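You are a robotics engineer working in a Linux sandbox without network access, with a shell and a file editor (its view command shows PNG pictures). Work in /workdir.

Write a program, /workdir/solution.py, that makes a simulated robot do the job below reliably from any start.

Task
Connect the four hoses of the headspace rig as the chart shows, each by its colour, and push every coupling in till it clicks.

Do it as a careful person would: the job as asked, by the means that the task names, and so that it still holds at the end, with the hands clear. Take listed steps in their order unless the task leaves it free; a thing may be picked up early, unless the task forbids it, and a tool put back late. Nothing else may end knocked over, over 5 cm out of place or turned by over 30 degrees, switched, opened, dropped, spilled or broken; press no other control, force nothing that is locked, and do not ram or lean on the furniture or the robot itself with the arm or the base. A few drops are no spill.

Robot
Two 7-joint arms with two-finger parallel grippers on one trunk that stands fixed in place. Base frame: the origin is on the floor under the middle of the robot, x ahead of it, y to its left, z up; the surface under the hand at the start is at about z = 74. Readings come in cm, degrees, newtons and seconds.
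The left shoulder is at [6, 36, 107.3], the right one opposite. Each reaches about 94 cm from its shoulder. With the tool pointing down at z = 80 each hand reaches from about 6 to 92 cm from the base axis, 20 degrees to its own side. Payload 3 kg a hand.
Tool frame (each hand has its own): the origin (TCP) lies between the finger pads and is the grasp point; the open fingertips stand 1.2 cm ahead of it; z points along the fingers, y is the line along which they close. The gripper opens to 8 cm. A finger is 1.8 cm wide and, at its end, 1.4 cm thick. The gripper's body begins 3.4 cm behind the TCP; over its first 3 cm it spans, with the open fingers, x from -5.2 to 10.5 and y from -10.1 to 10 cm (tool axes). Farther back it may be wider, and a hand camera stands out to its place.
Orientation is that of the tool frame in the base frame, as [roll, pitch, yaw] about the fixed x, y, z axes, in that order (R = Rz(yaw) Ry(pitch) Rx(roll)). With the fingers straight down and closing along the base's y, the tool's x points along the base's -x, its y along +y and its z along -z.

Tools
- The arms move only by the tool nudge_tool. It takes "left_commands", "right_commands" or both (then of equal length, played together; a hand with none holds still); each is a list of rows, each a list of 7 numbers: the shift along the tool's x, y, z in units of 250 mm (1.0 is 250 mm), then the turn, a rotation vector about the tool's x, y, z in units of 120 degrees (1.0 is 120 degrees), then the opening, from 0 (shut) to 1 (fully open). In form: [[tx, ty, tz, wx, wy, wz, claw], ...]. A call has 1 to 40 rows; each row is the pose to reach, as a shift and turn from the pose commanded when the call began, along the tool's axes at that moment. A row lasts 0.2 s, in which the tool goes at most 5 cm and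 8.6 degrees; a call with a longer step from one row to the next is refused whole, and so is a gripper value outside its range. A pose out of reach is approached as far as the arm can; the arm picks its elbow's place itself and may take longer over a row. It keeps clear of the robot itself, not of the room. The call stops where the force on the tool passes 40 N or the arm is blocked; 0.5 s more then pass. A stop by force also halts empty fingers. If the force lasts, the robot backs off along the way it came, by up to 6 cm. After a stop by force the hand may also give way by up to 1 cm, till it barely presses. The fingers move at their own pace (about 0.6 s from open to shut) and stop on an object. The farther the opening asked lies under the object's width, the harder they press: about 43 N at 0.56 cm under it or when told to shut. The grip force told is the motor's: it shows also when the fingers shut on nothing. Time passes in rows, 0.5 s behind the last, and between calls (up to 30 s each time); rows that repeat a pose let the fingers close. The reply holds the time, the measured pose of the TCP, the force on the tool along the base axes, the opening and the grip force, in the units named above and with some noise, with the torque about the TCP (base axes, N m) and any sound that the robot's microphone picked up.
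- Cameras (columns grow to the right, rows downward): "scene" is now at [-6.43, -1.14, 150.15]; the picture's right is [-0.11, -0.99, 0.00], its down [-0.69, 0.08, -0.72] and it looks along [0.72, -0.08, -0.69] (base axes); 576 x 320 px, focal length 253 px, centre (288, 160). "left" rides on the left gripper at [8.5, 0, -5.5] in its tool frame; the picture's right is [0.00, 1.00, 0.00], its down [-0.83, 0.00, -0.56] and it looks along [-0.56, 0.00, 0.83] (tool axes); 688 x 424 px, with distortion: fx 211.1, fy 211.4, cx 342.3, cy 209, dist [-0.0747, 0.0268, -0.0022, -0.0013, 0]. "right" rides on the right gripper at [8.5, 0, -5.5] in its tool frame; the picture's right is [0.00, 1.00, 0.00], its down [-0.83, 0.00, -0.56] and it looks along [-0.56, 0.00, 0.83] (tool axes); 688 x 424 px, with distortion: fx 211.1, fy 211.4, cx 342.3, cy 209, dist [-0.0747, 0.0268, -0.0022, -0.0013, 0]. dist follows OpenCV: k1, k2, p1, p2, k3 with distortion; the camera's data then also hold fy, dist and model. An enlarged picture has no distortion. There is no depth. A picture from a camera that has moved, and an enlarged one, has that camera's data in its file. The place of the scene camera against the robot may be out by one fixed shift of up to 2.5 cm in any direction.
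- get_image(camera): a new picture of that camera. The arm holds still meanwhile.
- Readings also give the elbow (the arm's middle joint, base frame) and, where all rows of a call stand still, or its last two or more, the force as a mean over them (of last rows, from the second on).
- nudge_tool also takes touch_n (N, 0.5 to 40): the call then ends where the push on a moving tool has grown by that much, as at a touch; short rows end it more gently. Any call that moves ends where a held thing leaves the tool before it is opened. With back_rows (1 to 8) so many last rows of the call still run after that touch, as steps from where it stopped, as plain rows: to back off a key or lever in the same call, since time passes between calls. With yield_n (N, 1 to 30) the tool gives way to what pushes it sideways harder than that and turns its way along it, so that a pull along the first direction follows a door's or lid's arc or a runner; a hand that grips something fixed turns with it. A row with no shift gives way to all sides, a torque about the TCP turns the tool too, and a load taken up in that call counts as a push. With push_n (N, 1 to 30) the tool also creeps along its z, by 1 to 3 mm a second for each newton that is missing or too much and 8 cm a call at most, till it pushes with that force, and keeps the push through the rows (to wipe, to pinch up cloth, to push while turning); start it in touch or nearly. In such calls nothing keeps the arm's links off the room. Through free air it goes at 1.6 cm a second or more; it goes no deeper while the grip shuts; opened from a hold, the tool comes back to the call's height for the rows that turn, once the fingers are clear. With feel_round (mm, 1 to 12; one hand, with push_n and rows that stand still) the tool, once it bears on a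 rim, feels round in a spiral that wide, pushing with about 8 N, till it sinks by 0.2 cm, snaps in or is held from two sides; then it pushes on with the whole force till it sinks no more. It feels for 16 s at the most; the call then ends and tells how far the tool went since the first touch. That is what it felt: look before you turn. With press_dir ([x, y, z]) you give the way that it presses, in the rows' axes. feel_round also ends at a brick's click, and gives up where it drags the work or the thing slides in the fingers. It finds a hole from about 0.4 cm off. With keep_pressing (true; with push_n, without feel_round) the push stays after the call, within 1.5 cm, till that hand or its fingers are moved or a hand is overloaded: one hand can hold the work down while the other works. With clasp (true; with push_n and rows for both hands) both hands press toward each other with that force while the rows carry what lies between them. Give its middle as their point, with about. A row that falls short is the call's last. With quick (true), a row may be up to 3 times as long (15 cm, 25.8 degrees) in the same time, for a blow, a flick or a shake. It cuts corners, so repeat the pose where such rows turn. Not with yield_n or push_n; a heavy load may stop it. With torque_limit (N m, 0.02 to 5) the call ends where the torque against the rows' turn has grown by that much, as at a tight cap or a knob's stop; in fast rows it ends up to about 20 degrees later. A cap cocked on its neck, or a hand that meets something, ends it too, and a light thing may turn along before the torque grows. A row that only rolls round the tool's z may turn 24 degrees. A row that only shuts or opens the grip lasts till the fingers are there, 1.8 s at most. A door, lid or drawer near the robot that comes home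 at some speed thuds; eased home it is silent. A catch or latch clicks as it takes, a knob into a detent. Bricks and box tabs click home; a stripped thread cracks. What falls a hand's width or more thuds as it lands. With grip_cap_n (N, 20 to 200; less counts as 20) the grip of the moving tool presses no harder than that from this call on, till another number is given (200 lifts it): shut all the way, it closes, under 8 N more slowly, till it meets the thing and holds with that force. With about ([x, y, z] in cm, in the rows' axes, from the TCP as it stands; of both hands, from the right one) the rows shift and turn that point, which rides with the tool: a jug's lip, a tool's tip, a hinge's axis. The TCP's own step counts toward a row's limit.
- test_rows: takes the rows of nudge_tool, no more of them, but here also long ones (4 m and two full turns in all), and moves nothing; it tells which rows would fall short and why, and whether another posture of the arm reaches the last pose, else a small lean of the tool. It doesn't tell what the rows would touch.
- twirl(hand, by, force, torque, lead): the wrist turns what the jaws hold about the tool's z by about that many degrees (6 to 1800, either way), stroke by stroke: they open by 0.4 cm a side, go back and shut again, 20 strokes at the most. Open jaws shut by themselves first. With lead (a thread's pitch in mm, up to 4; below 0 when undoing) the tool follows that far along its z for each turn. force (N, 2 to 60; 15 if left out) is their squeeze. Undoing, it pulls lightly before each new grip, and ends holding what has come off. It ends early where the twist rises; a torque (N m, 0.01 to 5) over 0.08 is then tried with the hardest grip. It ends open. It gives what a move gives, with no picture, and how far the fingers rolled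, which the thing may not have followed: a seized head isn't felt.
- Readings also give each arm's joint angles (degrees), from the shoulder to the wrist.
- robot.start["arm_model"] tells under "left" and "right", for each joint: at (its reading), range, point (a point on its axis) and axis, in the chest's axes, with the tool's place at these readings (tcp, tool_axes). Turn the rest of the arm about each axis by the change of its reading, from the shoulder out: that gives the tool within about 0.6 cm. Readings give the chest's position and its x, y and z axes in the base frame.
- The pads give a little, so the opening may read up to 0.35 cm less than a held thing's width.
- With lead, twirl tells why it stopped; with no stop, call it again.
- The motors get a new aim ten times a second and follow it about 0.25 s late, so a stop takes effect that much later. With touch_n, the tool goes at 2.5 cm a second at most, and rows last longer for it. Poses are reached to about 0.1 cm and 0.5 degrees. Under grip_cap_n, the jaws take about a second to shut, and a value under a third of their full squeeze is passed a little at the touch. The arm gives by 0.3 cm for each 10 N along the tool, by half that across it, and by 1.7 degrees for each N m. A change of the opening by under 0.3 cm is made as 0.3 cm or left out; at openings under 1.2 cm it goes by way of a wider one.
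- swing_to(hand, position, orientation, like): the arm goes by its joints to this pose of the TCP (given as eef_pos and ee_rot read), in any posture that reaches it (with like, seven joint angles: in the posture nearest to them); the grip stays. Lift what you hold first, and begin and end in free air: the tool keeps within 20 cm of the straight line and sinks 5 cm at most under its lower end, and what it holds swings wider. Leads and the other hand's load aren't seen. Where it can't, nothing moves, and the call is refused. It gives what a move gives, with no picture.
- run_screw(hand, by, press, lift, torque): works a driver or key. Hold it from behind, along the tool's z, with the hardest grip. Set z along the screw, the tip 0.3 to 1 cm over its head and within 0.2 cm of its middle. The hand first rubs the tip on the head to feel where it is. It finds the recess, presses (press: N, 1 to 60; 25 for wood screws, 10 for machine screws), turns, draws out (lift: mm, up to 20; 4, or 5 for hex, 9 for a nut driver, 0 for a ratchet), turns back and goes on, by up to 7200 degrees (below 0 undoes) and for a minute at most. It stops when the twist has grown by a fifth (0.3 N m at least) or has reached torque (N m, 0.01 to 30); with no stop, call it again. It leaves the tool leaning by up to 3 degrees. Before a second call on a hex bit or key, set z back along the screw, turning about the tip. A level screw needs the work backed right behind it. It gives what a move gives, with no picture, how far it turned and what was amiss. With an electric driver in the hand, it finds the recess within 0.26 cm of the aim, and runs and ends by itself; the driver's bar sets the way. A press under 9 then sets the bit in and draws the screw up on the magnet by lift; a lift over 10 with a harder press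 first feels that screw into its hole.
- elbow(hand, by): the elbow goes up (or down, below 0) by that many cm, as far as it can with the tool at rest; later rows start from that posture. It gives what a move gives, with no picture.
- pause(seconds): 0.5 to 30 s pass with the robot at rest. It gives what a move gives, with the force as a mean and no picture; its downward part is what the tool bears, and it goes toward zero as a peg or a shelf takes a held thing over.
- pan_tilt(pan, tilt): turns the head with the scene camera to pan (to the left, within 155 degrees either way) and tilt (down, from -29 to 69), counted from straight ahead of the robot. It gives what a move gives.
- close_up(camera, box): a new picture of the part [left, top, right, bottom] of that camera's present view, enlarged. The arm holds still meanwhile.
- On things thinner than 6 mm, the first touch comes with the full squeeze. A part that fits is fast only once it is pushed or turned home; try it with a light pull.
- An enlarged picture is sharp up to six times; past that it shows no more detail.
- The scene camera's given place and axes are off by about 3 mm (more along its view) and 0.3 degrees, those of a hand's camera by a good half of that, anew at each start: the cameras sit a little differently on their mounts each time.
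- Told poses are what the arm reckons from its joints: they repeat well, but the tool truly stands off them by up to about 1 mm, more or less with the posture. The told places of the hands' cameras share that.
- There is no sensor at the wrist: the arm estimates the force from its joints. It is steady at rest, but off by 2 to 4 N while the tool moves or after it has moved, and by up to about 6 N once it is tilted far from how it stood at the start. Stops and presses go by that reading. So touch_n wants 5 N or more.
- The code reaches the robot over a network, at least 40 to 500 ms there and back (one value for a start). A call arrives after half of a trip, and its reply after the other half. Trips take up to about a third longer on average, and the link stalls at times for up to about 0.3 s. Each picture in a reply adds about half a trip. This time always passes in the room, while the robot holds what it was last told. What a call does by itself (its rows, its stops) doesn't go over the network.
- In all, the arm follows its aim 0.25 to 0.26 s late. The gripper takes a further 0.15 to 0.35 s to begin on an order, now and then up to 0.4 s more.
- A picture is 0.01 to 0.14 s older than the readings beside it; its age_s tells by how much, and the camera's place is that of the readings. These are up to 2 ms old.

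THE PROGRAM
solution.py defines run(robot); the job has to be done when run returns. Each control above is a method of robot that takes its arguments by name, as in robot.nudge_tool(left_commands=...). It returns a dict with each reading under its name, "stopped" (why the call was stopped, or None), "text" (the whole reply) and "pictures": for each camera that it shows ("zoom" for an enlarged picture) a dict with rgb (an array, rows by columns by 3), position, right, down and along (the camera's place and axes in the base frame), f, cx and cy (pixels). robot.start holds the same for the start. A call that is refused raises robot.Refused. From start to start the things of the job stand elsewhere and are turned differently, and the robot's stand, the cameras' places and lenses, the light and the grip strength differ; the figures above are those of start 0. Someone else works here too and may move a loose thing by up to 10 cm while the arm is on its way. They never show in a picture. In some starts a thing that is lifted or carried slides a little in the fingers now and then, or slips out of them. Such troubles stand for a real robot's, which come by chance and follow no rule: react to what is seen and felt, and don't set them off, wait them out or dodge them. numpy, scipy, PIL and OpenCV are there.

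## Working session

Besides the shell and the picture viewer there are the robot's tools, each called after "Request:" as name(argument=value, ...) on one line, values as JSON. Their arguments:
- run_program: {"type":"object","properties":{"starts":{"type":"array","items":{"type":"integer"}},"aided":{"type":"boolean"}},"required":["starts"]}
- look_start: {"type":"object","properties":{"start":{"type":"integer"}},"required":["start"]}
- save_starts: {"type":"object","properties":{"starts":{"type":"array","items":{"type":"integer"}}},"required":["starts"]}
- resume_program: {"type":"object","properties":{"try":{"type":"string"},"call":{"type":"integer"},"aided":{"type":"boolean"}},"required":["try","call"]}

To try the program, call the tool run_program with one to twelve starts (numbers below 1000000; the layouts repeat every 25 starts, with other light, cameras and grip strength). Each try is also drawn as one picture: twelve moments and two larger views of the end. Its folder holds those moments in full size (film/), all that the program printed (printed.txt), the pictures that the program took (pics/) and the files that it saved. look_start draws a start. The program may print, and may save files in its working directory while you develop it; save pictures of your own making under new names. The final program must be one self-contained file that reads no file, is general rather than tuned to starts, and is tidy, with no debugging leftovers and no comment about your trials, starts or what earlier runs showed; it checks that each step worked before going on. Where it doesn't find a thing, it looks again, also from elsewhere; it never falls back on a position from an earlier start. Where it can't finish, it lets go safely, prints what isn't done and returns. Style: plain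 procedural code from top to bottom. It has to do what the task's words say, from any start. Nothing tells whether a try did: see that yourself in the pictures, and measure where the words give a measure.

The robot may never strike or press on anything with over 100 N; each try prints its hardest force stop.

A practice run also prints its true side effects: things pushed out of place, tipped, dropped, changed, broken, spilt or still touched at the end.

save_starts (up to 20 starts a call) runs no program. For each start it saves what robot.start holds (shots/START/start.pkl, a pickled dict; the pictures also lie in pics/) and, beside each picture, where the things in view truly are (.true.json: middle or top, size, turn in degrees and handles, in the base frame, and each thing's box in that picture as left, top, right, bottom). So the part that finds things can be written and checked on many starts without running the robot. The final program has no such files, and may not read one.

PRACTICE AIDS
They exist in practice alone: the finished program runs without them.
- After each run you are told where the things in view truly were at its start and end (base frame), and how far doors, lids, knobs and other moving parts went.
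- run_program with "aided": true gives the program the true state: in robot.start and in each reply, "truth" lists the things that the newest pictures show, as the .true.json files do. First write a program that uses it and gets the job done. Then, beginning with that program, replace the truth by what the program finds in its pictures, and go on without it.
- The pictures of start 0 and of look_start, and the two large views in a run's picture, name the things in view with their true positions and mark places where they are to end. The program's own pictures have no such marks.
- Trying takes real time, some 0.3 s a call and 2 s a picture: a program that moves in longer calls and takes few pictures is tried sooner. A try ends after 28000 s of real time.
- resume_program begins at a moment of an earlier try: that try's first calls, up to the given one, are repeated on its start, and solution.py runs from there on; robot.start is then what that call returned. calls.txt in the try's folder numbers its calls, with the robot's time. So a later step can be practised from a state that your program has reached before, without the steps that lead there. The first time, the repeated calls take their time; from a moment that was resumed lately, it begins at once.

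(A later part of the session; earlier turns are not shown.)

Request:
run_program(starts=[162,152,157,150,153,171,163,164,165,166,168,170], aided=true)

```text
start 162: the program ran to its end; ended at 661 s after 323 calls; force stops 0; side effects: none; picture: runs/032_start162/film.png
truly, at the start (base frame, cm): blue hose middle [54.6, -6.0, 74.5]; blue hose coupling middle [68.3, -5.0, 74.7], turned -106.0 degrees; blue hose coupling middle [63.2, -15.1, 74.8], turned -111.0 degrees; green hose middle [51.0, 5.2, 74.5]; green hose coupling middle [63.8, 5.2, 74.7], turned -113.0 degrees; green hose coupling middle [60.1, -4.3, 74.8], turned -115.0 degrees; yellow hose middle [52.2, -6.4, 74.7]; yellow hose coupling middle [63.3, -0.1, 74.9], turned -79.0 degrees; yellow hose coupling middle [64.3, -8.7, 74.7], turned -78.0 degrees; red hose middle [54.8, -42.6, 74.4]; red hose coupling middle [63.3, -32.9, 74.7], turned -64.0 degrees; red hose coupling middle [67.7, -41.9, 74.7], turned -64.0 degrees
truly, at the end (base frame, cm): blue hose middle [63.1, 6.9, 76.2]; blue hose coupling middle [74.4, 15.2, 78.2], turned -89.0 degrees; blue hose coupling middle [74.3, 0.0, 78.1], turned -91.0 degrees; green hose middle [63.6, -0.8, 76.1]; green hose coupling middle [74.4, 9.7, 78.2], turned -90.0 degrees; green hose coupling middle [74.3, -11.7, 78.2], turned -90.0 degrees; yellow hose middle [63.5, -27.7, 76.4]; yellow hose coupling middle [74.4, -17.3, 78.2], turned -90.0 degrees; yellow hose coupling middle [74.4, -38.6, 78.2], turned -92.0 degrees; red hose middle [62.9, -36.6, 76.1]; red hose coupling middle [74.4, -29.0, 78.2], turned -90.0 degrees; red hose coupling middle [74.4, -44.3, 78.2], turned -91.0 degrees; leather sleeve middle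 [55.0, -67.5, 75.8], turned -90.0 degrees; square flacon middle [65.0, -66.5, 78.5], turned -90.0 degrees; gold shoulder plate middle [52.0, -75.5, 74.6], turned -90.0 degrees; blue neck insert middle [61.0, -75.5, 74.7], turned -90.0 degrees
All four hoses are connected; every coupling is pushed home and bore a pull.
tries [1, 1, 1, 3, 1, 1, 1, 1]

start 152: the program ran to its end; ended at 691 s after 344 calls; force stops 1, the hardest at 40 N; side effects: none; picture: runs/032_start152/film.png
truly, at the start (base frame, cm): blue hose middle [52.7, -17.9, 74.4]; blue hose coupling middle [65.5, -19.3, 74.7], turned -119.0 degrees; blue hose coupling middle [60.6, -28.1, 74.7], turned -119.0 degrees; green hose middle [58.3, 14.5, 74.4]; green hose coupling middle [71.0, 16.1, 74.7], turned -105.0 degrees; green hose coupling middle [68.3, 6.5, 74.7], turned -105.0 degrees; yellow hose middle [52.2, -1.0, 74.4]; yellow hose coupling middle [65.0, -1.9, 74.7], turned -117.0 degrees; yellow hose coupling middle [60.5, -10.8, 74.7], turned -117.0 degrees; red hose middle [46.2, -32.8, 74.4]; red hose coupling middle [58.9, -34.7, 74.7], turned -121.0 degrees; red hose coupling middle [53.7, -43.2, 74.7], turned -121.0 degrees
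truly, at the end (base frame, cm): blue hose middle [63.0, 7.8, 76.1]; blue hose coupling middle [74.4, 15.3, 78.2], turned -89.0 degrees; blue hose coupling middle [74.4, 0.0, 78.2], turned -91.0 degrees; green hose middle [64.0, -1.1, 77.2]; green hose coupling middle [74.0, -11.7, 78.0], turned -88.0 degrees; green hose coupling middle [74.3, 9.6, 78.1], turned -88.0 degrees; yellow hose middle [63.5, -27.9, 76.5]; yellow hose coupling middle [74.4, -17.3, 78.2], turned -90.0 degrees; yellow hose coupling middle [74.3, -38.7, 78.2], turned -91.0 degrees; red hose middle [62.9, -36.5, 76.2]; red hose coupling middle [74.4, -29.0, 78.2], turned -90.0 degrees; red hose coupling middle [74.4, -44.3, 78.2], turned -91.0 degrees; leather sleeve middle [55.0, -67.5, 75.8], turned -90.0 degrees; square flacon middle [65.0, -66.5, 78.5], turned -90.0 degrees; gold shoulder plate middle [52.0, -75.5, 74.6], turned -90.0 degrees; blue neck insert middle [61.0, -75.5, 74.7], turned -90.0 degrees
All four hoses are connected; every coupling is pushed home and bore a pull.
tries [1, 1, 2, 2, 1, 1, 1, 1]

start 157: the program ran to its end; ended at 619 s after 296 calls; force stops 0; side effects: none; picture: runs/032_start157/film.png
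truly, at the start (base frame, cm): blue hose middle [50.7, -14.0, 74.4]; blue hose coupling middle [62.4, -8.7, 74.7], turned -89.0 degrees; blue hose coupling middle [62.6, -18.7, 74.7], turned -89.0 degrees; green hose middle [51.4, 15.6, 74.5]; green hose coupling middle [58.7, 26.1, 74.7], turned -58.0 degrees; green hose coupling middle [64.1, 17.6, 74.8], turned -59.0 degrees; yellow hose middle [55.4, 8.0, 74.5]; yellow hose coupling middle [68.3, 7.7, 74.7], turned -114.0 degrees; yellow hose coupling middle [64.1, -1.3, 74.7], turned -114.0 degrees; red hose middle [49.6, -27.2, 74.4]; red hose coupling middle [62.4, -28.1, 74.7], turned -116.0 degrees; red hose coupling middle [58.0, -37.0, 74.7], turned -116.0 degrees
truly, at the end (base frame, cm): blue hose middle [63.0, 17.5, 76.1]; blue hose coupling middle [74.3, 25.3, 78.1], turned -90.0 degrees; blue hose coupling middle [74.3, 10.0, 78.2], turned -91.0 degrees; green hose middle [63.5, 9.0, 76.4]; green hose coupling middle [74.3, 19.7, 78.1], turned -89.0 degrees; green hose coupling middle [74.4, -1.7, 78.2], turned -91.0 degrees; yellow hose middle [63.5, -17.8, 76.4]; yellow hose coupling middle [74.3, -7.3, 78.2], turned -90.0 degrees; yellow hose coupling middle [74.3, -28.6, 78.2], turned -92.0 degrees; red hose middle [62.9, -26.5, 76.2]; red hose coupling middle [74.3, -19.0, 78.2], turned -90.0 degrees; red hose coupling middle [74.3, -34.3, 78.2], turned -91.0 degrees; leather sleeve middle [55.0, -57.5, 75.8], turned -90.0 degrees; gold shoulder plate middle [52.0, -65.5, 74.6], turned -90.0 degrees; square flacon middle [65.0, -56.5, 78.5], turned -90.0 degrees; blue neck insert middle [61.0, -65.5, 74.7], turned -90.0 degrees
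All four hoses are connected; every coupling is pushed home and bore a pull.
tries [1, 1, 2, 1, 1, 1, 1, 1]

start 150: the program ran to its end; ended at 486 s after 270 calls; force stops 0; side effects: none; picture: runs/032_start150/film.png
truly, at the start (base frame, cm): blue hose middle [53.9, -17.5, 74.4]; blue hose coupling middle [65.3, -11.7, 74.7], turned -86.0 degrees; blue hose coupling middle [66.0, -21.7, 74.7], turned -86.0 degrees; green hose middle [53.9, 13.4, 74.5]; green hose coupling middle [66.6, 14.7, 74.7], turned -107.0 degrees; green hose coupling middle [63.9, 5.0, 74.7], turned -109.0 degrees; yellow hose middle [58.3, 8.1, 74.4]; yellow hose coupling middle [71.2, 8.6, 74.7], turned -111.0 degrees; yellow hose coupling middle [67.6, -0.7, 74.7], turned -111.0 degrees; red hose middle [57.2, -40.6, 74.4]; red hose coupling middle [67.1, -32.3, 74.7], turned -73.0 degrees; red hose coupling middle [70.1, -41.8, 74.7], turned -73.0 degrees
truly, at the end (base frame, cm): blue hose middle [62.9, 17.5, 76.1]; blue hose coupling middle [74.4, 25.2, 78.1], turned -89.0 degrees; blue hose coupling middle [74.2, 10.0, 78.1], turned -91.0 degrees; green hose middle [63.5, 9.2, 76.1]; green hose coupling middle [74.3, 19.6, 78.2], turned -89.0 degrees; green hose coupling middle [74.3, -1.7, 78.2], turned -91.0 degrees; yellow hose middle [63.6, -17.8, 76.1]; yellow hose coupling middle [74.4, -7.3, 78.2], turned -90.0 degrees; yellow hose coupling middle [74.3, -28.7, 78.2], turned -91.0 degrees; red hose middle [62.9, -26.6, 76.2]; red hose coupling middle [74.4, -19.0, 78.2], turned -90.0 degrees; red hose coupling middle [74.4, -34.3, 78.2], turned -90.0 degrees; leather sleeve middle [55.0, -57.5, 75.8], turned -90.0 degrees; gold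 shoulder plate middle [52.0, -65.5, 74.6], turned -90.0 degrees; square flacon middle [65.0, -56.5, 78.5], turned -90.0 degrees; blue neck insert middle [61.0, -65.5, 74.7], turned -90.0 degrees
All four hoses are connected; every coupling is pushed home and bore a pull.
tries [1, 1, 1, 1, 1, 1, 1, 1]

start 153: the program ran to its end; ended at 509 s after 274 calls; force stops 0; side effects: none; picture: runs/032_start153/film.png
truly, at the start (base frame, cm): blue hose middle [54.1, -4.2, 74.4]; blue hose coupling middle [66.9, -6.3, 74.7], turned -122.0 degrees; blue hose coupling middle [61.7, -14.3, 74.7], turned -120.0 degrees; green hose middle [52.1, 16.0, 74.4]; green hose coupling middle [62.2, 23.9, 74.7], turned -75.0 degrees; green hose coupling middle [64.8, 14.3, 74.7], turned -75.0 degrees; yellow hose middle [54.3, 2.5, 74.6]; yellow hose coupling middle [64.4, 9.9, 74.7], turned -75.0 degrees; yellow hose coupling middle [66.6, 3.1, 74.8], turned -66.0 degrees; red hose middle [58.5, -31.9, 74.4]; red hose coupling middle [70.0, -26.2, 74.7], turned -86.0 degrees; red hose coupling middle [70.7, -36.2, 74.7], turned -86.0 degrees
truly, at the end (base frame, cm): blue hose middle [63.0, 17.6, 76.1]; blue hose coupling middle [74.4, 25.3, 78.2], turned -89.0 degrees; blue hose coupling middle [74.4, 10.0, 78.2], turned -90.0 degrees; green hose middle [63.6, 9.1, 76.2]; green hose coupling middle [74.3, 19.7, 78.2], turned -89.0 degrees; green hose coupling middle [74.3, -1.6, 78.2], turned -92.0 degrees; yellow hose middle [63.5, -17.9, 76.5]; yellow hose coupling middle [74.4, -7.3, 78.2], turned -90.0 degrees; yellow hose coupling middle [74.3, -28.7, 78.2], turned -91.0 degrees; red hose middle [62.9, -26.6, 76.2]; red hose coupling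 middle [74.3, -19.0, 78.2], turned -90.0 degrees; red hose coupling middle [74.3, -34.3, 78.2], turned -90.0 degrees; leather sleeve middle [55.0, -57.5, 75.8], turned -90.0 degrees; gold shoulder plate middle [52.0, -65.5, 74.6], turned -90.0 degrees; square flacon middle [65.0, -56.5, 78.5], turned -90.0 degrees; blue neck insert middle [61.0, -65.5, 74.7], turned -90.0 degrees
All four hoses are connected; every coupling is pushed home and bore a pull.
tries [1, 1, 1, 1, 1, 1, 1, 1]

start 171: the program ran to its end; ended at 523 s after 273 calls; force stops 0; side effects: none; picture: runs/032_start171/film.png
truly, at the start (base frame, cm): blue hose middle [55.4, -7.1, 74.4]; blue hose coupling middle [67.0, -1.6, 74.7], turned -88.0 degrees; blue hose coupling middle [67.4, -11.6, 74.7], turned -88.0 degrees; green hose middle [58.3, 27.7, 74.4]; green hose coupling middle [68.8, 35.1, 74.7], turned -78.0 degrees; green hose coupling middle [71.0, 25.3, 74.7], turned -78.0 degrees; yellow hose middle [56.2, 7.3, 74.4]; yellow hose coupling middle [66.8, 14.4, 74.7], turned -79.0 degrees; yellow hose coupling middle [68.7, 4.6, 74.7], turned -79.0 degrees; red hose middle [45.5, -29.2, 74.4]; red hose coupling middle [52.9, -18.7, 74.7], turned -58.0 degrees; red hose coupling middle [58.3, -27.2, 74.7], turned -58.0 degrees
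truly, at the end (base frame, cm): blue hose middle [62.9, 22.5, 76.1]; blue hose coupling middle [74.3, 30.2, 78.2], turned -89.0 degrees; blue hose coupling middle [74.4, 15.0, 78.2], turned -91.0 degrees; green hose middle [63.5, 14.2, 76.4]; green hose coupling middle [74.4, 24.7, 78.2], turned -91.0 degrees; green hose coupling middle [74.3, 3.3, 78.2], turned -91.0 degrees; yellow hose middle [63.5, -12.8, 76.5]; yellow hose coupling middle [74.3, -2.3, 78.2], turned -91.0 degrees; yellow hose coupling middle [74.3, -23.7, 78.2], turned -91.0 degrees; red hose middle [62.9, -21.5, 76.2]; red hose coupling middle [74.3, -14.0, 78.2], turned -90.0 degrees; red hose coupling middle [74.3, -29.3, 78.2], turned -91.0 degrees; leather sleeve middle [55.0, -52.5, 75.8], turned -90.0 degrees; gold shoulder plate middle [52.0, -60.5, 74.6], turned -90.0 degrees; square flacon middle [65.0, -51.5, 78.5], turned -90.0 degrees; blue neck insert middle [61.0, -60.5, 74.7], turned -90.0 degrees
All four hoses are connected; every coupling is pushed home and bore a pull.
tries [1, 1, 1, 1, 1, 1, 1, 1]

start 163: the program ran to its end; ended at 606 s after 325 calls; force stops 0; side effects: none; picture: runs/032_start163/film.png
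truly, at the start (base frame, cm): blue hose middle [56.1, 1.2, 74.5]; blue hose coupling middle [69.0, 0.9, 74.7], turned -116.0 degrees; blue hose coupling middle [64.5, -8.8, 74.7], turned -116.0 degrees; green hose middle [49.3, 20.9, 74.4]; green hose coupling middle [57.9, 30.4, 74.7], turned -65.0 degrees; green hose coupling middle [62.2, 21.3, 74.7], turned -65.0 degrees; yellow hose middle [57.2, 2.4, 74.4]; yellow hose coupling middle [69.3, 6.8, 74.7], turned -93.0 degrees; yellow hose coupling middle [68.7, -3.2, 74.7], turned -92.0 degrees; red hose middle [50.2, -28.7, 74.4]; red hose coupling middle [58.9, -19.1, 74.7], turned -65.0 degrees; red hose coupling middle [63.1, -28.1, 74.7], turned -65.0 degrees
truly, at the end (base frame, cm): blue hose middle [65.9, 26.0, 76.8]; blue hose coupling middle [74.4, 30.3, 78.2], turned 91.0 degrees; blue hose coupling middle [74.3, 15.1, 78.2], turned -92.0 degrees; green hose middle [65.1, 15.1, 80.4]; green hose coupling middle [74.4, 24.7, 78.2], turned -90.0 degrees; green hose coupling middle [74.3, 3.4, 78.2], turned -92.0 degrees; yellow hose middle [63.5, -12.9, 76.5]; yellow hose coupling middle [74.4, -2.3, 78.2], turned -91.0 degrees; yellow hose coupling middle [74.4, -23.7, 78.2], turned -91.0 degrees; red hose middle [62.9, -21.5, 76.1]; red hose coupling middle [74.3, -14.0, 78.1], turned -90.0 degrees; red hose coupling middle [74.4, -29.3, 78.2], turned -91.0 degrees; leather sleeve middle [55.0, -52.5, 75.8], turned -90.0 degrees; gold shoulder plate middle [52.0, -60.5, 74.6], turned -90.0 degrees; square flacon middle [65.0, -51.5, 78.5], turned -90.0 degrees; blue neck insert middle [61.0, -60.5, 74.7], turned -90.0 degrees
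All four hoses are connected; every coupling is pushed home and bore a pull.
tries [2, 2, 1, 1, 1, 1, 1, 1]

start 164: the program ran to its end; ended at 503 s after 270 calls; force stops 0; side effects: none; picture: runs/032_start164/film.png
truly, at the start (base frame, cm): blue hose middle [54.8, -6.1, 74.4]; blue hose coupling middle [63.3, 3.5, 74.7], turned -64.0 degrees; blue hose coupling middle [67.6, -5.5, 74.7], turned -64.0 degrees; green hose middle [47.4, 23.5, 74.4]; green hose coupling middle [59.6, 27.4, 74.7], turned -95.0 degrees; green hose coupling middle [58.8, 17.5, 74.7], turned -95.0 degrees; yellow hose middle [59.5, 9.7, 74.4]; yellow hose coupling middle [70.8, 15.9, 74.7], turned -84.0 degrees; yellow hose coupling middle [71.8, 6.0, 74.7], turned -84.0 degrees; red hose middle [54.7, -25.7, 74.4]; red hose coupling middle [66.2, -20.0, 74.7], turned -86.0 degrees; red hose coupling middle [66.8, -30.0, 74.7], turned -86.0 degrees
truly, at the end (base frame, cm): blue hose middle [65.7, 30.2, 76.8]; blue hose coupling middle [74.4, 35.3, 78.2], turned 91.0 degrees; blue hose coupling middle [74.3, 20.1, 78.2], turned -92.0 degrees; green hose middle [63.5, 19.0, 76.7]; green hose coupling middle [74.3, 29.7, 78.2], turned -90.0 degrees; green hose coupling middle [74.4, 8.3, 78.1], turned -91.0 degrees; yellow hose middle [63.5, -8.0, 76.5]; yellow hose coupling middle [74.4, 2.7, 78.2], turned -90.0 degrees; yellow hose coupling middle [74.4, -18.7, 78.2], turned -91.0 degrees; red hose middle [62.9, -16.6, 76.2]; red hose coupling middle [74.4, -9.0, 78.2], turned -90.0 degrees; red hose coupling middle [74.3, -24.3, 78.2], turned -90.0 degrees; gold shoulder plate middle [52.0, -55.5, 74.6], turned -90.0 degrees; leather sleeve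 middle [55.0, -47.5, 75.8], turned -90.0 degrees; blue neck insert middle [61.0, -55.5, 74.7], turned -90.0 degrees; square flacon middle [65.0, -46.5, 78.5], turned -90.0 degrees
All four hoses are connected; every coupling is pushed home and bore a pull.
tries [1, 1, 1, 1, 1, 1, 1, 1]

start 165: the program ran to its end; ended at 593 s after 324 calls; force stops 0; side effects: none; picture: runs/032_start165/film.png
truly, at the start (base frame, cm): blue hose middle [49.5, -1.1, 74.4]; blue hose coupling middle [61.3, 3.9, 74.7], turned -90.0 degrees; blue hose coupling middle [61.4, -6.1, 74.7], turned -90.0 degrees; green hose middle [58.7, 32.1, 74.4]; green hose coupling middle [70.5, 37.3, 74.7], turned -89.0 degrees; green hose coupling middle [70.7, 27.3, 74.7], turned -89.0 degrees; yellow hose middle [58.6, 15.5, 74.4]; yellow hose coupling middle [69.2, 22.8, 74.7], turned -78.0 degrees; yellow hose coupling middle [71.2, 13.0, 74.7], turned -78.0 degrees; red hose middle [51.1, -25.9, 74.4]; red hose coupling middle [60.5, -17.1, 74.7], turned -69.0 degrees; red hose coupling middle [64.0, -26.4, 74.7], turned -69.0 degrees
truly, at the end (base frame, cm): blue hose middle [63.0, 27.5, 76.1]; blue hose coupling middle [74.4, 35.2, 78.2], turned -89.0 degrees; blue hose coupling middle [74.4, 20.0, 78.2], turned -90.0 degrees; green hose middle [63.5, 19.0, 76.3]; green hose coupling middle [74.4, 29.7, 78.2], turned -89.0 degrees; green hose coupling middle [74.3, 8.3, 78.1], turned -90.0 degrees; yellow hose middle [63.5, -8.0, 76.4]; yellow hose coupling middle [74.4, 2.7, 78.2], turned -89.0 degrees; yellow hose coupling middle [74.3, -18.6, 78.2], turned -91.0 degrees; red hose middle [62.9, -16.6, 76.2]; red hose coupling middle [74.4,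 -9.0, 78.2], turned -90.0 degrees; red hose coupling middle [74.3, -24.3, 78.2], turned -90.0 degrees; gold shoulder plate middle [52.0, -55.5, 74.6], turned -90.0 degrees; leather sleeve middle [55.0, -47.5, 75.8], turned -90.0 degrees; blue neck insert middle [61.0, -55.5, 74.7], turned -90.0 degrees; square flacon middle [65.0, -46.5, 78.5], turned -90.0 degrees
All four hoses are connected; every coupling is pushed home and bore a pull.
tries [1, 1, 1, 1, 1, 1, 3, 1]

start 166: the program ran to its end; ended at 754 s after 440 calls; force stops 0; side effects: none; picture: runs/032_start166/film.png
truly, at the start (base frame, cm): blue hose middle [57.5, -10.1, 74.6]; blue hose coupling middle [64.5, 1.2, 74.7], turned -54.0 degrees; blue hose coupling middle [69.4, -7.0, 74.8], turned -50.0 degrees; green hose middle [58.8, 30.2, 74.4]; green hose coupling middle [70.2, 36.2, 74.7], turned -85.0 degrees; green hose coupling middle [71.1, 26.2, 74.7], turned -85.0 degrees; yellow hose middle [56.3, 17.7, 74.4]; yellow hose coupling middle [69.1, 19.4, 74.7], turned -105.0 degrees; yellow hose coupling middle [66.4, 9.7, 74.7], turned -105.0 degrees; red hose middle [58.2, -21.6, 74.6]; red hose coupling middle [70.8, -20.2, 74.7], turned -106.0 degrees; red hose coupling middle [68.3, -29.7, 74.7], turned -105.0 degrees
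truly, at the end (base frame, cm): blue hose middle [63.7, 24.6, 76.7]; blue hose coupling middle [74.4, 35.2, 78.2], turned -88.0 degrees; blue hose coupling middle [74.3, 20.0, 78.1], turned -90.0 degrees; green hose middle [63.9, 18.5, 77.2]; green hose coupling middle [73.9, 8.3, 78.1], turned -87.0 degrees; green hose coupling middle [74.3, 29.6, 78.2], turned -87.0 degrees; yellow hose middle [63.5, -8.0, 76.5]; yellow hose coupling middle [74.3, 2.7, 78.2], turned -90.0 degrees; yellow hose coupling middle [74.3, -18.7, 78.2], turned -90.0 degrees; red hose middle [63.1, -15.8, 76.1]; red hose coupling middle [74.4, -9.0, 78.2], turned -90.0 degrees; red hose coupling middle [74.4, -24.3, 78.2], turned -91.0 degrees; gold shoulder plate middle [52.0, -55.5, 74.6], turned -90.0 degrees; leather sleeve middle [55.0, -47.5, 75.8], turned -90.0 degrees; blue neck insert middle [61.0, -55.5, 74.7], turned -90.0 degrees; square flacon middle [65.0, -46.5, 78.5], turned -90.0 degrees
All four hoses are connected; every coupling is pushed home and bore a pull.
tries [1, 2, 1, 2, 1, 2, 3, 1]

start 168: the program ran to its end; ended at 525 s after 275 calls; force stops 0; side effects: none; picture: runs/032_start168/film.png
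truly, at the start (base frame, cm): blue hose middle [54.4, 0.3, 74.4]; blue hose coupling middle [67.3, 0.2, 74.7], turned -113.0 degrees; blue hose coupling middle [63.4, -9.0, 74.7], turned -113.0 degrees; green hose middle [43.6, 26.0, 74.4]; green hose coupling middle [56.4, 26.9, 74.7], turned -109.0 degrees; green hose coupling middle [53.2, 17.4, 74.8], turned -109.0 degrees; yellow hose middle [54.3, 17.1, 74.4]; yellow hose coupling middle [67.1, 18.6, 74.7], turned -106.0 degrees; yellow hose coupling middle [64.3, 9.0, 74.7], turned -106.0 degrees; red hose middle [58.2, -23.1, 74.4]; red hose coupling middle [69.0, -16.1, 74.7], turned -80.0 degrees; red hose coupling middle [70.7, -25.9, 74.7], turned -80.0 degrees
truly, at the end (base frame, cm): blue hose middle [62.9, 22.6, 76.1]; blue hose coupling middle [74.4, 30.2, 78.1], turned -89.0 degrees; blue hose coupling middle [74.3, 15.0, 78.2], turned -91.0 degrees; green hose middle [63.5, 14.1, 76.4]; green hose coupling middle [74.3, 24.7, 78.2], turned -91.0 degrees; green hose coupling middle [74.4, 3.3, 78.2], turned -91.0 degrees; yellow hose middle [63.5, -12.8, 76.4]; yellow hose coupling middle [74.4, -2.3, 78.2], turned -90.0 degrees; yellow hose coupling middle [74.4, -23.7, 78.2], turned -91.0 degrees; red hose middle [62.9, -21.6, 76.1]; red hose coupling middle [74.4, -14.0, 78.2], turned -90.0 degrees; red hose coupling middle [74.3, -29.3, 78.2], turned -91.0 degrees; leather sleeve middle [55.0, -52.5, 75.8], turned -90.0 degrees; gold shoulder plate middle [52.0, -60.5, 74.6], turned -90.0 degrees; square flacon middle [65.0, -51.5, 78.5], turned -90.0 degrees; blue neck insert middle [61.0, -60.5, 74.7], turned -90.0 degrees
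All four hoses are connected; every coupling is pushed home and bore a pull.
tries [1, 1, 1, 1, 1, 1, 1, 1]

start 170: the program ran to its end; ended at 648 s after 320 calls; force stops 0; side effects: none; picture: runs/032_start170/film.png
truly, at the start (base frame, cm): blue hose middle [58.6, -22.0, 74.4]; blue hose coupling middle [69.5, -15.2, 74.7], turned -81.0 degrees; blue hose coupling middle [71.2, -25.0, 74.7], turned -81.0 degrees; green hose middle [47.1, 13.5, 74.4]; green hose coupling middle [58.0, 20.3, 74.7], turned -81.0 degrees; green hose coupling middle [59.6, 10.4, 74.7], turned -81.0 degrees; yellow hose middle [55.1, 3.8, 74.4]; yellow hose coupling middle [68.5, 4.4, 74.7], turned -117.0 degrees; yellow hose coupling middle [64.0, -4.6, 74.7], turned -117.0 degrees; red hose middle [47.4, -37.7, 74.4]; red hose coupling middle [57.8, -30.1, 74.7], turned -76.0 degrees; red hose coupling middle [60.1, -39.8, 74.7], turned -76.0 degrees
truly, at the end (base frame, cm): blue hose middle [63.0, 12.7, 76.1]; blue hose coupling middle [74.4, 20.3, 78.1], turned -89.0 degrees; blue hose coupling middle [74.4, 5.0, 78.2], turned -90.0 degrees; green hose middle [63.5, 4.0, 76.5]; green hose coupling middle [74.3, 14.7, 78.2], turned -90.0 degrees; green hose coupling middle [74.3, -6.7, 78.2], turned -91.0 degrees; yellow hose middle [63.6, -23.6, 76.6]; yellow hose coupling middle [74.3, -12.3, 78.2], turned -91.0 degrees; yellow hose coupling middle [74.3, -33.7, 78.2], turned -91.0 degrees; red hose middle [62.9, -31.6, 76.2]; red hose coupling middle [74.4, -24.0, 78.2], turned -90.0 degrees; red hose coupling middle [74.3, -39.3, 78.2], turned -91.0 degrees; leather sleeve middle [55.0, -62.5, 75.8], turned -90.0 degrees; square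 flacon middle [65.0, -61.5, 78.5], turned -90.0 degrees; gold shoulder plate middle [52.0, -70.5, 74.6], turned -90.0 degrees; blue neck insert middle [61.0, -70.5, 74.7], turned -90.0 degrees
All four hoses are connected; every coupling is pushed home and bore a pull.
tries [2, 1, 2, 1, 1, 1, 1, 1]
```

```bash
cd /workdir && grep -c STRAIGHT runs/032_start*/log.txt; grep -h "SWING\|SHORT" runs/032_start*/log.txt | head; grep -h STRAIGHT runs/032_start*/log.txt | head -5;  echo; grep -v "sight\|seats" runs/032_start152/log.txt | awk '$1>380' | cut -c1-220
```

```text
runs/032_start150/log.txt:0
runs/032_start152/log.txt:0
runs/032_start153/log.txt:0
runs/032_start157/log.txt:0
runs/032_start162/log.txt:1
runs/032_start163/log.txt:5
runs/032_start164/log.txt:0
runs/032_start165/log.txt:0
runs/032_start166/log.txt:0
runs/032_start168/log.txt:0
runs/032_start170/log.txt:0
runs/032_start171/log.txt:0
 547.9 STRAIGHT right [20.9, 52.6, 12.2, 53.5, -4.8, 83.3, 30.5] [71.65, -0.3, 96.11]
  83.6 STRAIGHT left [24.0, 54.1, 6.5, 49.6, -0.8, 85.6, 27.8] [71.98, 0.32, 96.41]
 160.7 STRAIGHT left [23.1, 51.1, 5.6, 55.1, -0.2, 83.3, 26.1] [72.05, 2.07, 96.27]
 193.9 STRAIGHT left [23.8, 51.3, 4.5, 54.8, 0.8, 83.1, 26.0] [72.12, 1.83, 96.25]
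 484.8 STRAIGHT right [27.9, 50.9, -4.0, 55.6, 7.5, 83.0, 24.2] [72.16, -2.41, 96.14]

 389.6 held [ 1.47  0.09 -1.19 -0.38  0.8 ] 0.63 w 1.39 tcp [ 69.82 -38.31  78.88]
 389.6   overhang 0.87 depth 2.46
 394.7   push -0.50 -0.67 [-5.4 -0.7  2.7] [-0.67 -0.01  0.04] False
 395.8   push -0.15 -0.47 [-8.5 -2.   2.8] [-0.47 -0.01  0.05] False
 397.0   push 0.20 -0.37 [-15.9  -1.8   4. ] [-0.37  0.    0.01] False
 398.2 ['heard: snap']
 398.2   push 0.55 0.02 [-16.6  -0.6   1.8] [ 0.02  0.05 -0.05] True
 399.5   pull 0.01 [10.7  0.  -3.2]
 411.7 DONE 6
 417.4 survey g(68,6,-17)0.9 y(64,-14,69)0.9 g(71,16,-25)0.6 under ['gb', 'ry'] seated {0, 2, 5, 6, 7}
 417.4 order ['y4', 'g3', 'g1'] [1, 0, 2, 0, 0, 1, 1, 1]
 425.9 inspect yellow [ 63.87 -13.31  74.76  60.14  -0.19] [([64.1, -13.4, 74.7], 60.0, 90), ([74.3, -38.7, 78.2], 0.0, 90)]
 425.9 options port 4 plug(1.1,y60,f9.0,10.0) lift(0.0,y60,f9.0,6.0) lift(4.0,y57,f9.0,5.6)
 425.9 try port 4 plug 1.1 [ 63.35 -14.22  75.6 ] 60
 425.9 hand right True
 431.2 port right 4 [ 76.16 -17.18  77.82] [ 75.55 -17.18  78.  ]
 435.1 above [ 64.01 -13.49  74.57  59.8    0.13] 0.84
 441.3 grip 1.39 [ 63.47 -14.39  75.64] [-2.   3.2 -0.4]
 449.8 held [ 1.35  0.1  -1.25 -0.38  0.5 ] 0.65 w 1.39 tcp [ 69.88 -17.25  78.85]
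 449.8   overhang 0.85 depth 2.45
 454.5   push -0.50 -0.68 [-3.  -0.9  2.9] [-0.68  0.    0.02] False
 455.7   push -0.15 -0.52 [-8.5  1.3  4.3] [-0.52  0.01 -0.01] False
 456.8   push 0.20 -0.40 [-15.9  -0.9   3.9] [-0.4  -0.02 -0.03] False
 458.1   push 0.55 -0.21 [-21.   -1.1   3.3] [-0.21 -0.   -0.05] False
 459.2 ['heard: snap']
 459.2   push 0.75 0.05 [-17.4  -0.2   1.7] [ 0.05  0.01 -0.1 ] True
 460.6   pull -0.04 [ 6.9  2.4 -1.1]
 472.3 DONE 4
 477.9 survey g(68,6,-14)0.9 under ['gb', 'ry'] seated {0, 2, 4, 5, 6, 7}
 477.9 order ['g1'] [1, 0, 2, 0, 1, 1, 1, 1]
 484.5 inspect green [ 68.38   6.43  74.75 -17.18  -0.01] [([71.0, 16.1, 74.7], -15.0, 90), ([68.3, 6.5, 74.7], -15.0, 90)]
 484.5 options port 1 plug(1.3,y-17,f3.5,10.0) lift(4.0,y-13,f2.6,5.6) lift(0.8,y8,f2.9,5.4)
 484.5 try port 1 plug 1.3 [67.13  6.82 75.6 ] -17
 484.5 hand left True
 489.7 port left 1 [75.96  9.62 78.22] [75.62  9.61 78.3 ]
 492.6 above [ 68.22   6.49  74.83 -15.85   0.82] 0.84
 499.6 grip 1.39 [67.22  6.88 75.51] [ 1.9 -0.9  1.5]
 506.1 held [ 1.14 -0.03 -0.7   0.    0.2 ] 0.60 w 1.39 tcp [69.94  9.55 78.9 ]
 506.1   overhang 0.80 depth 2.47
 511.1   push -0.50 -0.67 [-6.6  0.3  4. ] [-0.67  0.01  0.06] False
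 512.2   push -0.15 -0.55 [-12.7   1.2   4.2] [-0.55  0.02  0.01] False
 513.4   push 0.20 -0.42 [-18.3   1.    3.7] [-0.42 -0.   -0.02] False
 514.6   push 0.55 -0.17 [-19.    0.8   2.6] [-0.17 -0.   -0.07] False
 515.8 ['heard: snap']
 515.8   push 0.90 0.01 [-23.8   1.3   4.2] [ 0.01 -0.01 -0.09] True
 517.3   pull 0.01 [ 9.4 -4.5 -1.7]
 529.1 DONE 1
 533.0 survey g(71,16,-24)0.6 under ['gb', 'ry'] seated {0, 1, 2, 4, 5, 6, 7}
 533.0 order ['g3'] [1, 1, 2, 0, 1, 1, 1, 1]
 538.9 inspect green [ 71.17  16.19  74.75 -10.71   0.3 ] [([71.1, 16.2, 74.7], -18.0, 90), ([74.4, 9.7, 78.2], 0.0, 90)]
 538.9 options port 3 lift(6.0,y-16,f0.5,5.2) drag(9.0,y-6,f1.0,4.0) drag(12.0,y0,f1.6,3.8)
 538.9 try port 3 lift 6.0 [65.3  17.94 75.3 ] -16
 548.6 grip 0.33 [65.28 17.96 75.25] [ 1.2 -0.7  1.1]
 548.6 lay aside [ 55.56 -11.85  74.  ] -0.1643261803402517
 585.3 ['heard: thud']
 587.3 survey g(68,7,-41)0.8 under ['bg', 'gb', 'ry'] seated {0, 1, 2, 4, 5, 6, 7}
 587.3 order ['g3'] [1, 1, 2, 1, 1, 1, 1, 1]
 593.0 inspect: none green [67.9   6.68 74.75]
 593.0 options port 3 
 598.5 survey g(67,8,-32)0.7 under ['bg', 'gb', 'ry'] seated {0, 1, 2, 4, 5, 6, 7}
 598.5 order ['g3'] [1, 1, 2, 1, 1, 1, 1, 1]
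 604.8 inspect green [ 66.58   6.58  74.75 -44.79   0.  ] [([66.3, 6.6, 77.7], -29.0, 101), ([74.3, 9.6, 78.2], 2.0, 89)]
 604.8 options port 3 plug(0.8,y-15,f0.5,10.0) lift(4.0,y6,f-0.1,-1.6)
 604.8 try port 3 plug 0.8 [65.91  6.97 75.6 ] -15
 609.6 hand right True
 616.0 port right 3 [ 76.19 -11.58  77.77] [ 75.56 -11.58  77.95]
 619.6 above [ 66.59   6.54  77.56 -31.36  -7.72] 0.63
 625.8 grip 1.45 [65.87  6.97 77.51] [-0.6  2.1  0. ]
 637.9 held [ 1.51  0.15 -0.97  0.75  9.8 ] 0.54 w 1.45 tcp [ 69.89 -11.72  78.84]
 637.9   overhang 1.77 depth 2.43
 637.9   overhang 1.54 depth 2.47
 637.9   overhang 1.32 depth 2.50
 643.0   push -0.50 -0.73 [-4.4 -0.1  0.4] [-0.73  0.02  0.08] False
 644.1   push -0.15 -0.57 [-10.5  -1.1   2.2] [-0.57  0.07  0.1 ] False
 645.3   push 0.20 -0.48 [-20.   -2.3   3. ] [-0.48  0.07  0.03] False
 646.5   push 0.55 -0.41 [-26.9  -3.3   3.7] [-0.41  0.1  -0.05] False
 647.6   push 0.75 -0.30 [-29.2  -1.3   1.7] [-0.3   0.17 -0.13] False
 648.6   push 0.85 -0.29 [-29.2  -1.3   2. ] [-0.29  0.17 -0.15] False
 649.6   push 0.95 -0.17 [-30.1   0.3   0.6] [-0.17  0.15 -0.13] False
 650.6   push 1.05 -0.17 [-30.4   0.2   0.9] [-0.17  0.15 -0.13] False
 651.5   push 1.15 -0.07 [-31.9   0.3   1.8] [-0.07  0.19 -0.13] False
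 652.5   push 1.25 0.04 [-32.5  -0.7   1.7] [ 0.04  0.17 -0.14] False
 653.6   push 1.35 0.05 [-32.5  -0.6   1.7] [ 0.05  0.17 -0.15] False
 654.5   push 1.45 0.18 [-33.3  -0.5   1. ] [ 0.18  0.17 -0.15] False
 655.5   push 1.55 0.33 [-32.9   0.    1.2] [ 0.33  0.18 -0.13] False
 656.5   push 1.65 0.47 [-33.   -1.4   1.5] [ 0.47  0.17 -0.12] False
 657.5   push 1.75 0.48 [-32.8  -1.5   1.1] [ 0.48  0.18 -0.12] False
 658.4   push 1.85 0.59 [-34.2  -3.6  -0.1] [ 0.59  0.19 -0.14] False
 659.4   push 1.95 0.70 [-32.9  -2.2  -0.3] [ 0.7   0.22 -0.11] False
 660.4   push 2.05 0.79 [-32.5  -1.4   0.7] [ 0.79  0.23 -0.1 ] False
 661.4   push 2.15 0.91 [-34.8   0.9   2.1] [ 0.91  0.24 -0.09] False
 662.5 STOP right stopped in row 1 (right hand): the force on the tool passed its limit at 40 N (the readings are from after the stop); the commanded pose is now the measured one [ 74.1  -11.69  78.87] aim [ 75.31 -11.94
 662.5   push 2.25 1.04 [-0.7 -1.1  2.7] [ 1.04  0.25 -0.05] False
 663.4   pull 0.01 [10.8  2.3 -1.4]
 664.4   pull 0.01 [13.6  5.3 -3.5]
 665.4   pull 0.02 [21.1  4.5 -2.8]
 677.7 DONE 3
 682.6 survey  under ['ry'] seated {0, 1, 2, 3, 4, 5, 6, 7}
```

```bash
cd /workdir && grep -n "DONE\|heard\|STOP\|HOOKED\|try port\|hanging" runs/032_start166/log.txt | cut -c1-200
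```

```text
9:  23.1 try port 0 plug 1.1 [63.62  0.53 75.6 ] 38
22:  65.0 ['heard: snap']
25:  77.3 DONE 0
32:  89.2 try port 2 plug 1.1 [69.5   4.13 75.6 ] -23
44: 121.1 ['heard: snap']
47: 133.4 DONE 2
54: 146.5 try port 7 plug 1.1 [57.56  4.19 75.6 ] -62
67: 186.7 ['heard: snap']
70: 198.7 DONE 7
77: 209.5 try port 5 plug 1.1 [65.11 14.95 75.6 ] 71
90: 246.8 try port 5 plug 1.1 [71.12 -3.79 75.6 ] 17
104: 276.5 ['heard: snap']
107: 289.4 DONE 5
118: 304.4 try port 1 plug 1.3 [69.83 26.2  75.6 ] 4
134: 348.7 try port 6 plug 0.8 [64.97 17.76 75.6 ] 13
146: 373.9 STOP right stopped in row 8 (right hand): the force on the tool changed by as much as was asked; the commanded pose now lies on the row's line, as far along as the tool got [65.42 11.19 82.
148: 375.4 STOP right stopped in row 2 (right hand): the force on the tool changed by as much as was asked; the commanded pose now lies on the row's line, as far along as the tool got [65.19 10.89 82.
149: 385.6 STOP right stopped in row 5 (right hand): the force on the tool changed by as much as was asked; the commanded pose now lies on the row's line, as far along as the tool got [65.28 10.82 83.
150: 385.6 HOOKED [65.28 10.82 83.09] [ 2.1  1.3 -2.8] 1.0
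161: 411.5 try port 6 lift 0.0 [66.42 10.83 75.3 ] 6
172: 462.7 try port 6 plug 1.1 [ 52.42 -12.44  75.6 ] -5
182: 489.9 ['heard: snap']
185: 502.2 DONE 6
192: 514.5 try port 4 plug 1.1 [55.25  3.44 75.6 ] 79
204: 546.1 ['heard: snap']
207: 558.2 DONE 4
214: 567.3 try port 1 plug 1.3 [69.89 26.42 75.6 ] 3
225: 590.6 ['heard: snap']
228: 602.9 DONE 1
239: 616.6 try port 3 lift 5.0 [65.19 36.75 75.3 ] -5
246: 663.1 ['heard: thud']
253: 669.5 try port 3 plug 0.8 [64.42 20.36 75.6 ] -49
297: 743.1 DONE 3
```

```bash
cd /workdir && grep -v "seats" runs/032_start166/log.txt | awk '$1>600' | cut -c1-220; ls runs/032_start166/*held* runs/032_start152/*held*; cat showheld.py
```

```text
 602.9 DONE 1
 607.6 survey  under ['ry', 'gb'] seated {0, 1, 2, 4, 5, 6, 7}
 607.6 order [] [1, 2, 1, 0, 1, 2, 3, 1]
 610.9 survey g(70,36,-2)0.6 under ['ry', 'gb'] seated {0, 1, 2, 4, 5, 6, 7}
 610.9 order ['g3'] [1, 2, 1, 0, 1, 2, 3, 1]
 616.6 inspect green [70.29 36.39 74.75 -5.01  0.22] [([70.3, 36.3, 74.7], -5.0, 90), ([74.4, 29.7, 78.2], 0.0, 89)]
 616.6 options port 3 lift(5.0,y-5,f0.8,5.5) lift(8.0,y2,f2.4,5.0) drag(11.0,y7,f3.7,3.9)
 616.6 try port 3 lift 5.0 [65.19 36.75 75.3 ] -5
 624.6 grip 0.39 [65.19 36.7  75.26] [ 0.1 -0.7 -1.4]
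 624.6 lay aside [56.64  7.62 74.  ] 0.46567834619720355
 661.1 survey  under ['ry', 'gb'] seated {0, 1, 2, 4, 5, 6, 7}
 661.1 order [] [1, 2, 1, 1, 1, 2, 3, 1]
 663.1 ['heard: thud']
 664.4 survey g(65,20,-84)0.8 under ['bg', 'ry'] seated {0, 1, 2, 4, 5, 6, 7}
 664.4 order ['g3'] [1, 2, 1, 1, 1, 2, 3, 1]
 669.5 inspect green [ 64.76  19.66  74.75 -78.76  -0.  ] [([64.6, 19.8, 77.0], -78.0, 91), ([74.3, 29.6, 78.2], 2.0, 89)]
 669.5 options port 3 plug(0.8,y-49,f0.5,10.0) lift(4.0,y-30,f1.4,3.6) drag(9.0,y4,f0.3,3.3)
 669.5 try port 3 plug 0.8 [64.42 20.36 75.6 ] -49
 669.5 hand left True
 673.3 port left 3 [75.93  8.27 78.18] [75.64  8.26 78.26]
 676.5   sight [ 64.76  19.66  74.75 -78.76  -0.  ] 0.00 0.00
 676.5   sight [ 64.69  19.67  75.45 -78.76  -0.  ] 0.00 0.00
 676.5   sight [ 64.68  19.76  76.82 -79.64   3.01] 0.84 0.16
 676.5 above [ 64.68  19.76  76.82 -79.64   3.01] 0.83
 681.9 grip 1.48 [64.32 20.53 76.61] [ 0.3 -1.1 -2.2]
 692.3 held [ 0.45  0.03  0.49 -2.12 -1.9 ] 0.49 w 1.48 tcp [69.92  7.99 79.16]
 692.3   overhang 1.26 depth 1.80
 692.3   overhang 1.07 depth 1.78
 696.8   push -0.50 -1.50 [-32.9   4.5   3. ] [-1.5  -0.06 -0.2 ] False
 697.9   push -0.40 -1.50 [-33.5   2.   -2.8] [-1.5  -0.12 -0.23] False
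 698.7   push -0.30 -1.50 [-33.2   2.2  -2.8] [-1.5  -0.15 -0.2 ] False
 699.5   push -0.20 -1.49 [-36.8   3.   -2. ] [-1.49 -0.19 -0.18] False
 701.0   pull 0.27 [2.  0.1 0.4]
 702.3 held [ 1.65 -0.02  0.23 -2.62 -0.7 ] 0.37 w 1.48 tcp [70.88  8.28 77.61]
 702.3   overhang 0.17 depth 3.01
 705.7   push -0.50 -0.51 [ 0.3 -0.2  0.4] [-0.51  0.   -0.01] False
 706.6   push -0.15 -0.32 [-5.7  0.9  0.2] [-0.32 -0.03 -0.04] False
 707.6   push 0.20 -0.32 [-16.6   2.3   1.6] [-0.32 -0.05 -0.05] False
 708.7   pull 0.30 [ 1.4 -0.9  0.8]
 710.3 held [ 0.51  0.02  0.64 -2.88  3.8 ] 0.45 w 1.48 tcp [69.59  8.29 77.93]
 710.3   overhang 1.72 depth 1.91
 710.3   overhang 1.54 depth 1.89
 710.3   overhang 1.37 depth 1.86
 714.7   push -0.50 -1.43 [-31.4   2.9   6.3] [-1.43 -0.04 -0.11] False
 715.7   push -0.40 -1.44 [-32.8   2.8   1.2] [-1.44 -0.09 -0.19] False
 716.4   push -0.30 -1.44 [-33.8   0.8  -0.6] [-1.44 -0.11 -0.19] False
 717.2   push -0.20 -1.43 [-36.5   1.2  -0.3] [-1.43 -0.11 -0.2 ] False
 718.8   pull 0.25 [ 1.8 -0.9  0.3]
 719.9 held [ 0.45  0.02  0.61 -2.12  2.3 ] 0.42 w 1.48 tcp [70.82  8.39 77.6 ]
 719.9   overhang 1.64 depth 1.84
 719.9   overhang 1.47 depth 1.81
 719.9   overhang 1.29 depth 1.79
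 724.0   push -0.50 -1.17 [-21.    1.7   3.9] [-1.17 -0.17  0.01] False
 724.9   push -0.30 -1.13 [-23.2   2.    1. ] [-1.13 -0.19 -0.03] False
 725.9   push -0.10 -1.09 [-28.9   1.2   1.7] [-1.09 -0.23 -0.04] False
 726.8   push 0.10 -1.04 [-31.4   1.8   0.5] [-1.04 -0.24 -0.04] False
 727.6   push 0.20 -1.04 [-35.2   2.4   1.3] [-1.04 -0.25 -0.04] False
 728.3   push 0.30 -0.96 [-36.6   3.1   1.2] [-0.96 -0.27 -0.05] False
 729.1   push 0.40 -0.96 [-37.9   3.   -0.3] [-0.96 -0.31 -0.07] False
 730.6   pull -0.01 [ 9.9 -1.4 -2.5]
 731.4   pull -0.00 [19.9 -3.2 -4.2]
 743.1 DONE 3
 747.9 survey  under ['ry', 'bg', 'gb'] seated {0, 1, 2, 3, 4, 5, 6, 7}
runs/032_start152/d0070.3_held_left.pkl
runs/032_start152/d0191.8_held_right.pkl
runs/032_start152/d0254.3_held_right.pkl
runs/032_start152/d0318.8_held_right.pkl
runs/032_start152/d0389.6_held_right.pkl
runs/032_start152/d0449.8_held_right.pkl
runs/032_start152/d0506.1_held_left.pkl
runs/032_start152/d0637.9_held_right.pkl
runs/032_start166/d0057.0_held_left.pkl
runs/032_start166/d0113.0_held_left.pkl
runs/032_start166/d0178.0_held_right.pkl
runs/032_start166/d0267.3_held_right.pkl
runs/032_start166/d0482.7_held_right.pkl
runs/032_start166/d0538.3_held_left.pkl
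runs/032_start166/d0582.7_held_left.pkl
runs/032_start166/d0692.3_held_left.pkl
runs/032_start166/d0702.3_held_left.pkl
runs/032_start166/d0710.3_held_left.pkl
runs/032_start166/d0719.9_held_left.pkl
import sys,pickle,glob,os,time
os.chdir('/workdir/tmp'); sys.path.insert(0,'/workdir')
import solution as S, numpy as np, cv2
os.chdir('/workdir')
tiles=[]
for f in sys.argv[1:]:
    d=pickle.load(open(f,'rb')); pic,white=d[:2]; pic['tints']=S.tints(pic['rgb'],white); colour=d[2] if len(d)>2 else max(S.COLOURS,key=lambda c:pic['tints'][c][150:300,300:390].sum())
    t0=time.time(); st,sh=S.fit_held(pic,colour)
    im=pic['rgb'].copy()
    pl,_=S.rear_view_edges(); r,ax=S.held_poses(S.fit_held.last[None])
    for p in S.project(pic,r[0]+pl@ax[0].T): cv2.circle(im,tuple(int(v) for v in p),1,(255,0,255),-1)
    print(f[5:].replace('_held',''),st,'roll',S.fit_held.last[5],round(sh,2),colour,'top %.2f'%S.front_shown(pic,colour,S.fit_held.last),'nose',(st[:3]+2.6*S.heading(*st[3:5]))[1:],'%.1fs'%(time.time()-t0))
    tiles.append(im[40:380,234:454])
n=8
while len(tiles)%n and len(tiles)>n: tiles.append(tiles[0]*0)
cv2.imwrite('tmp/m.png',np.vstack([np.hstack(tiles[i:i+n]) for i in range(0,len(tiles),n)])[...,::-1])
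```

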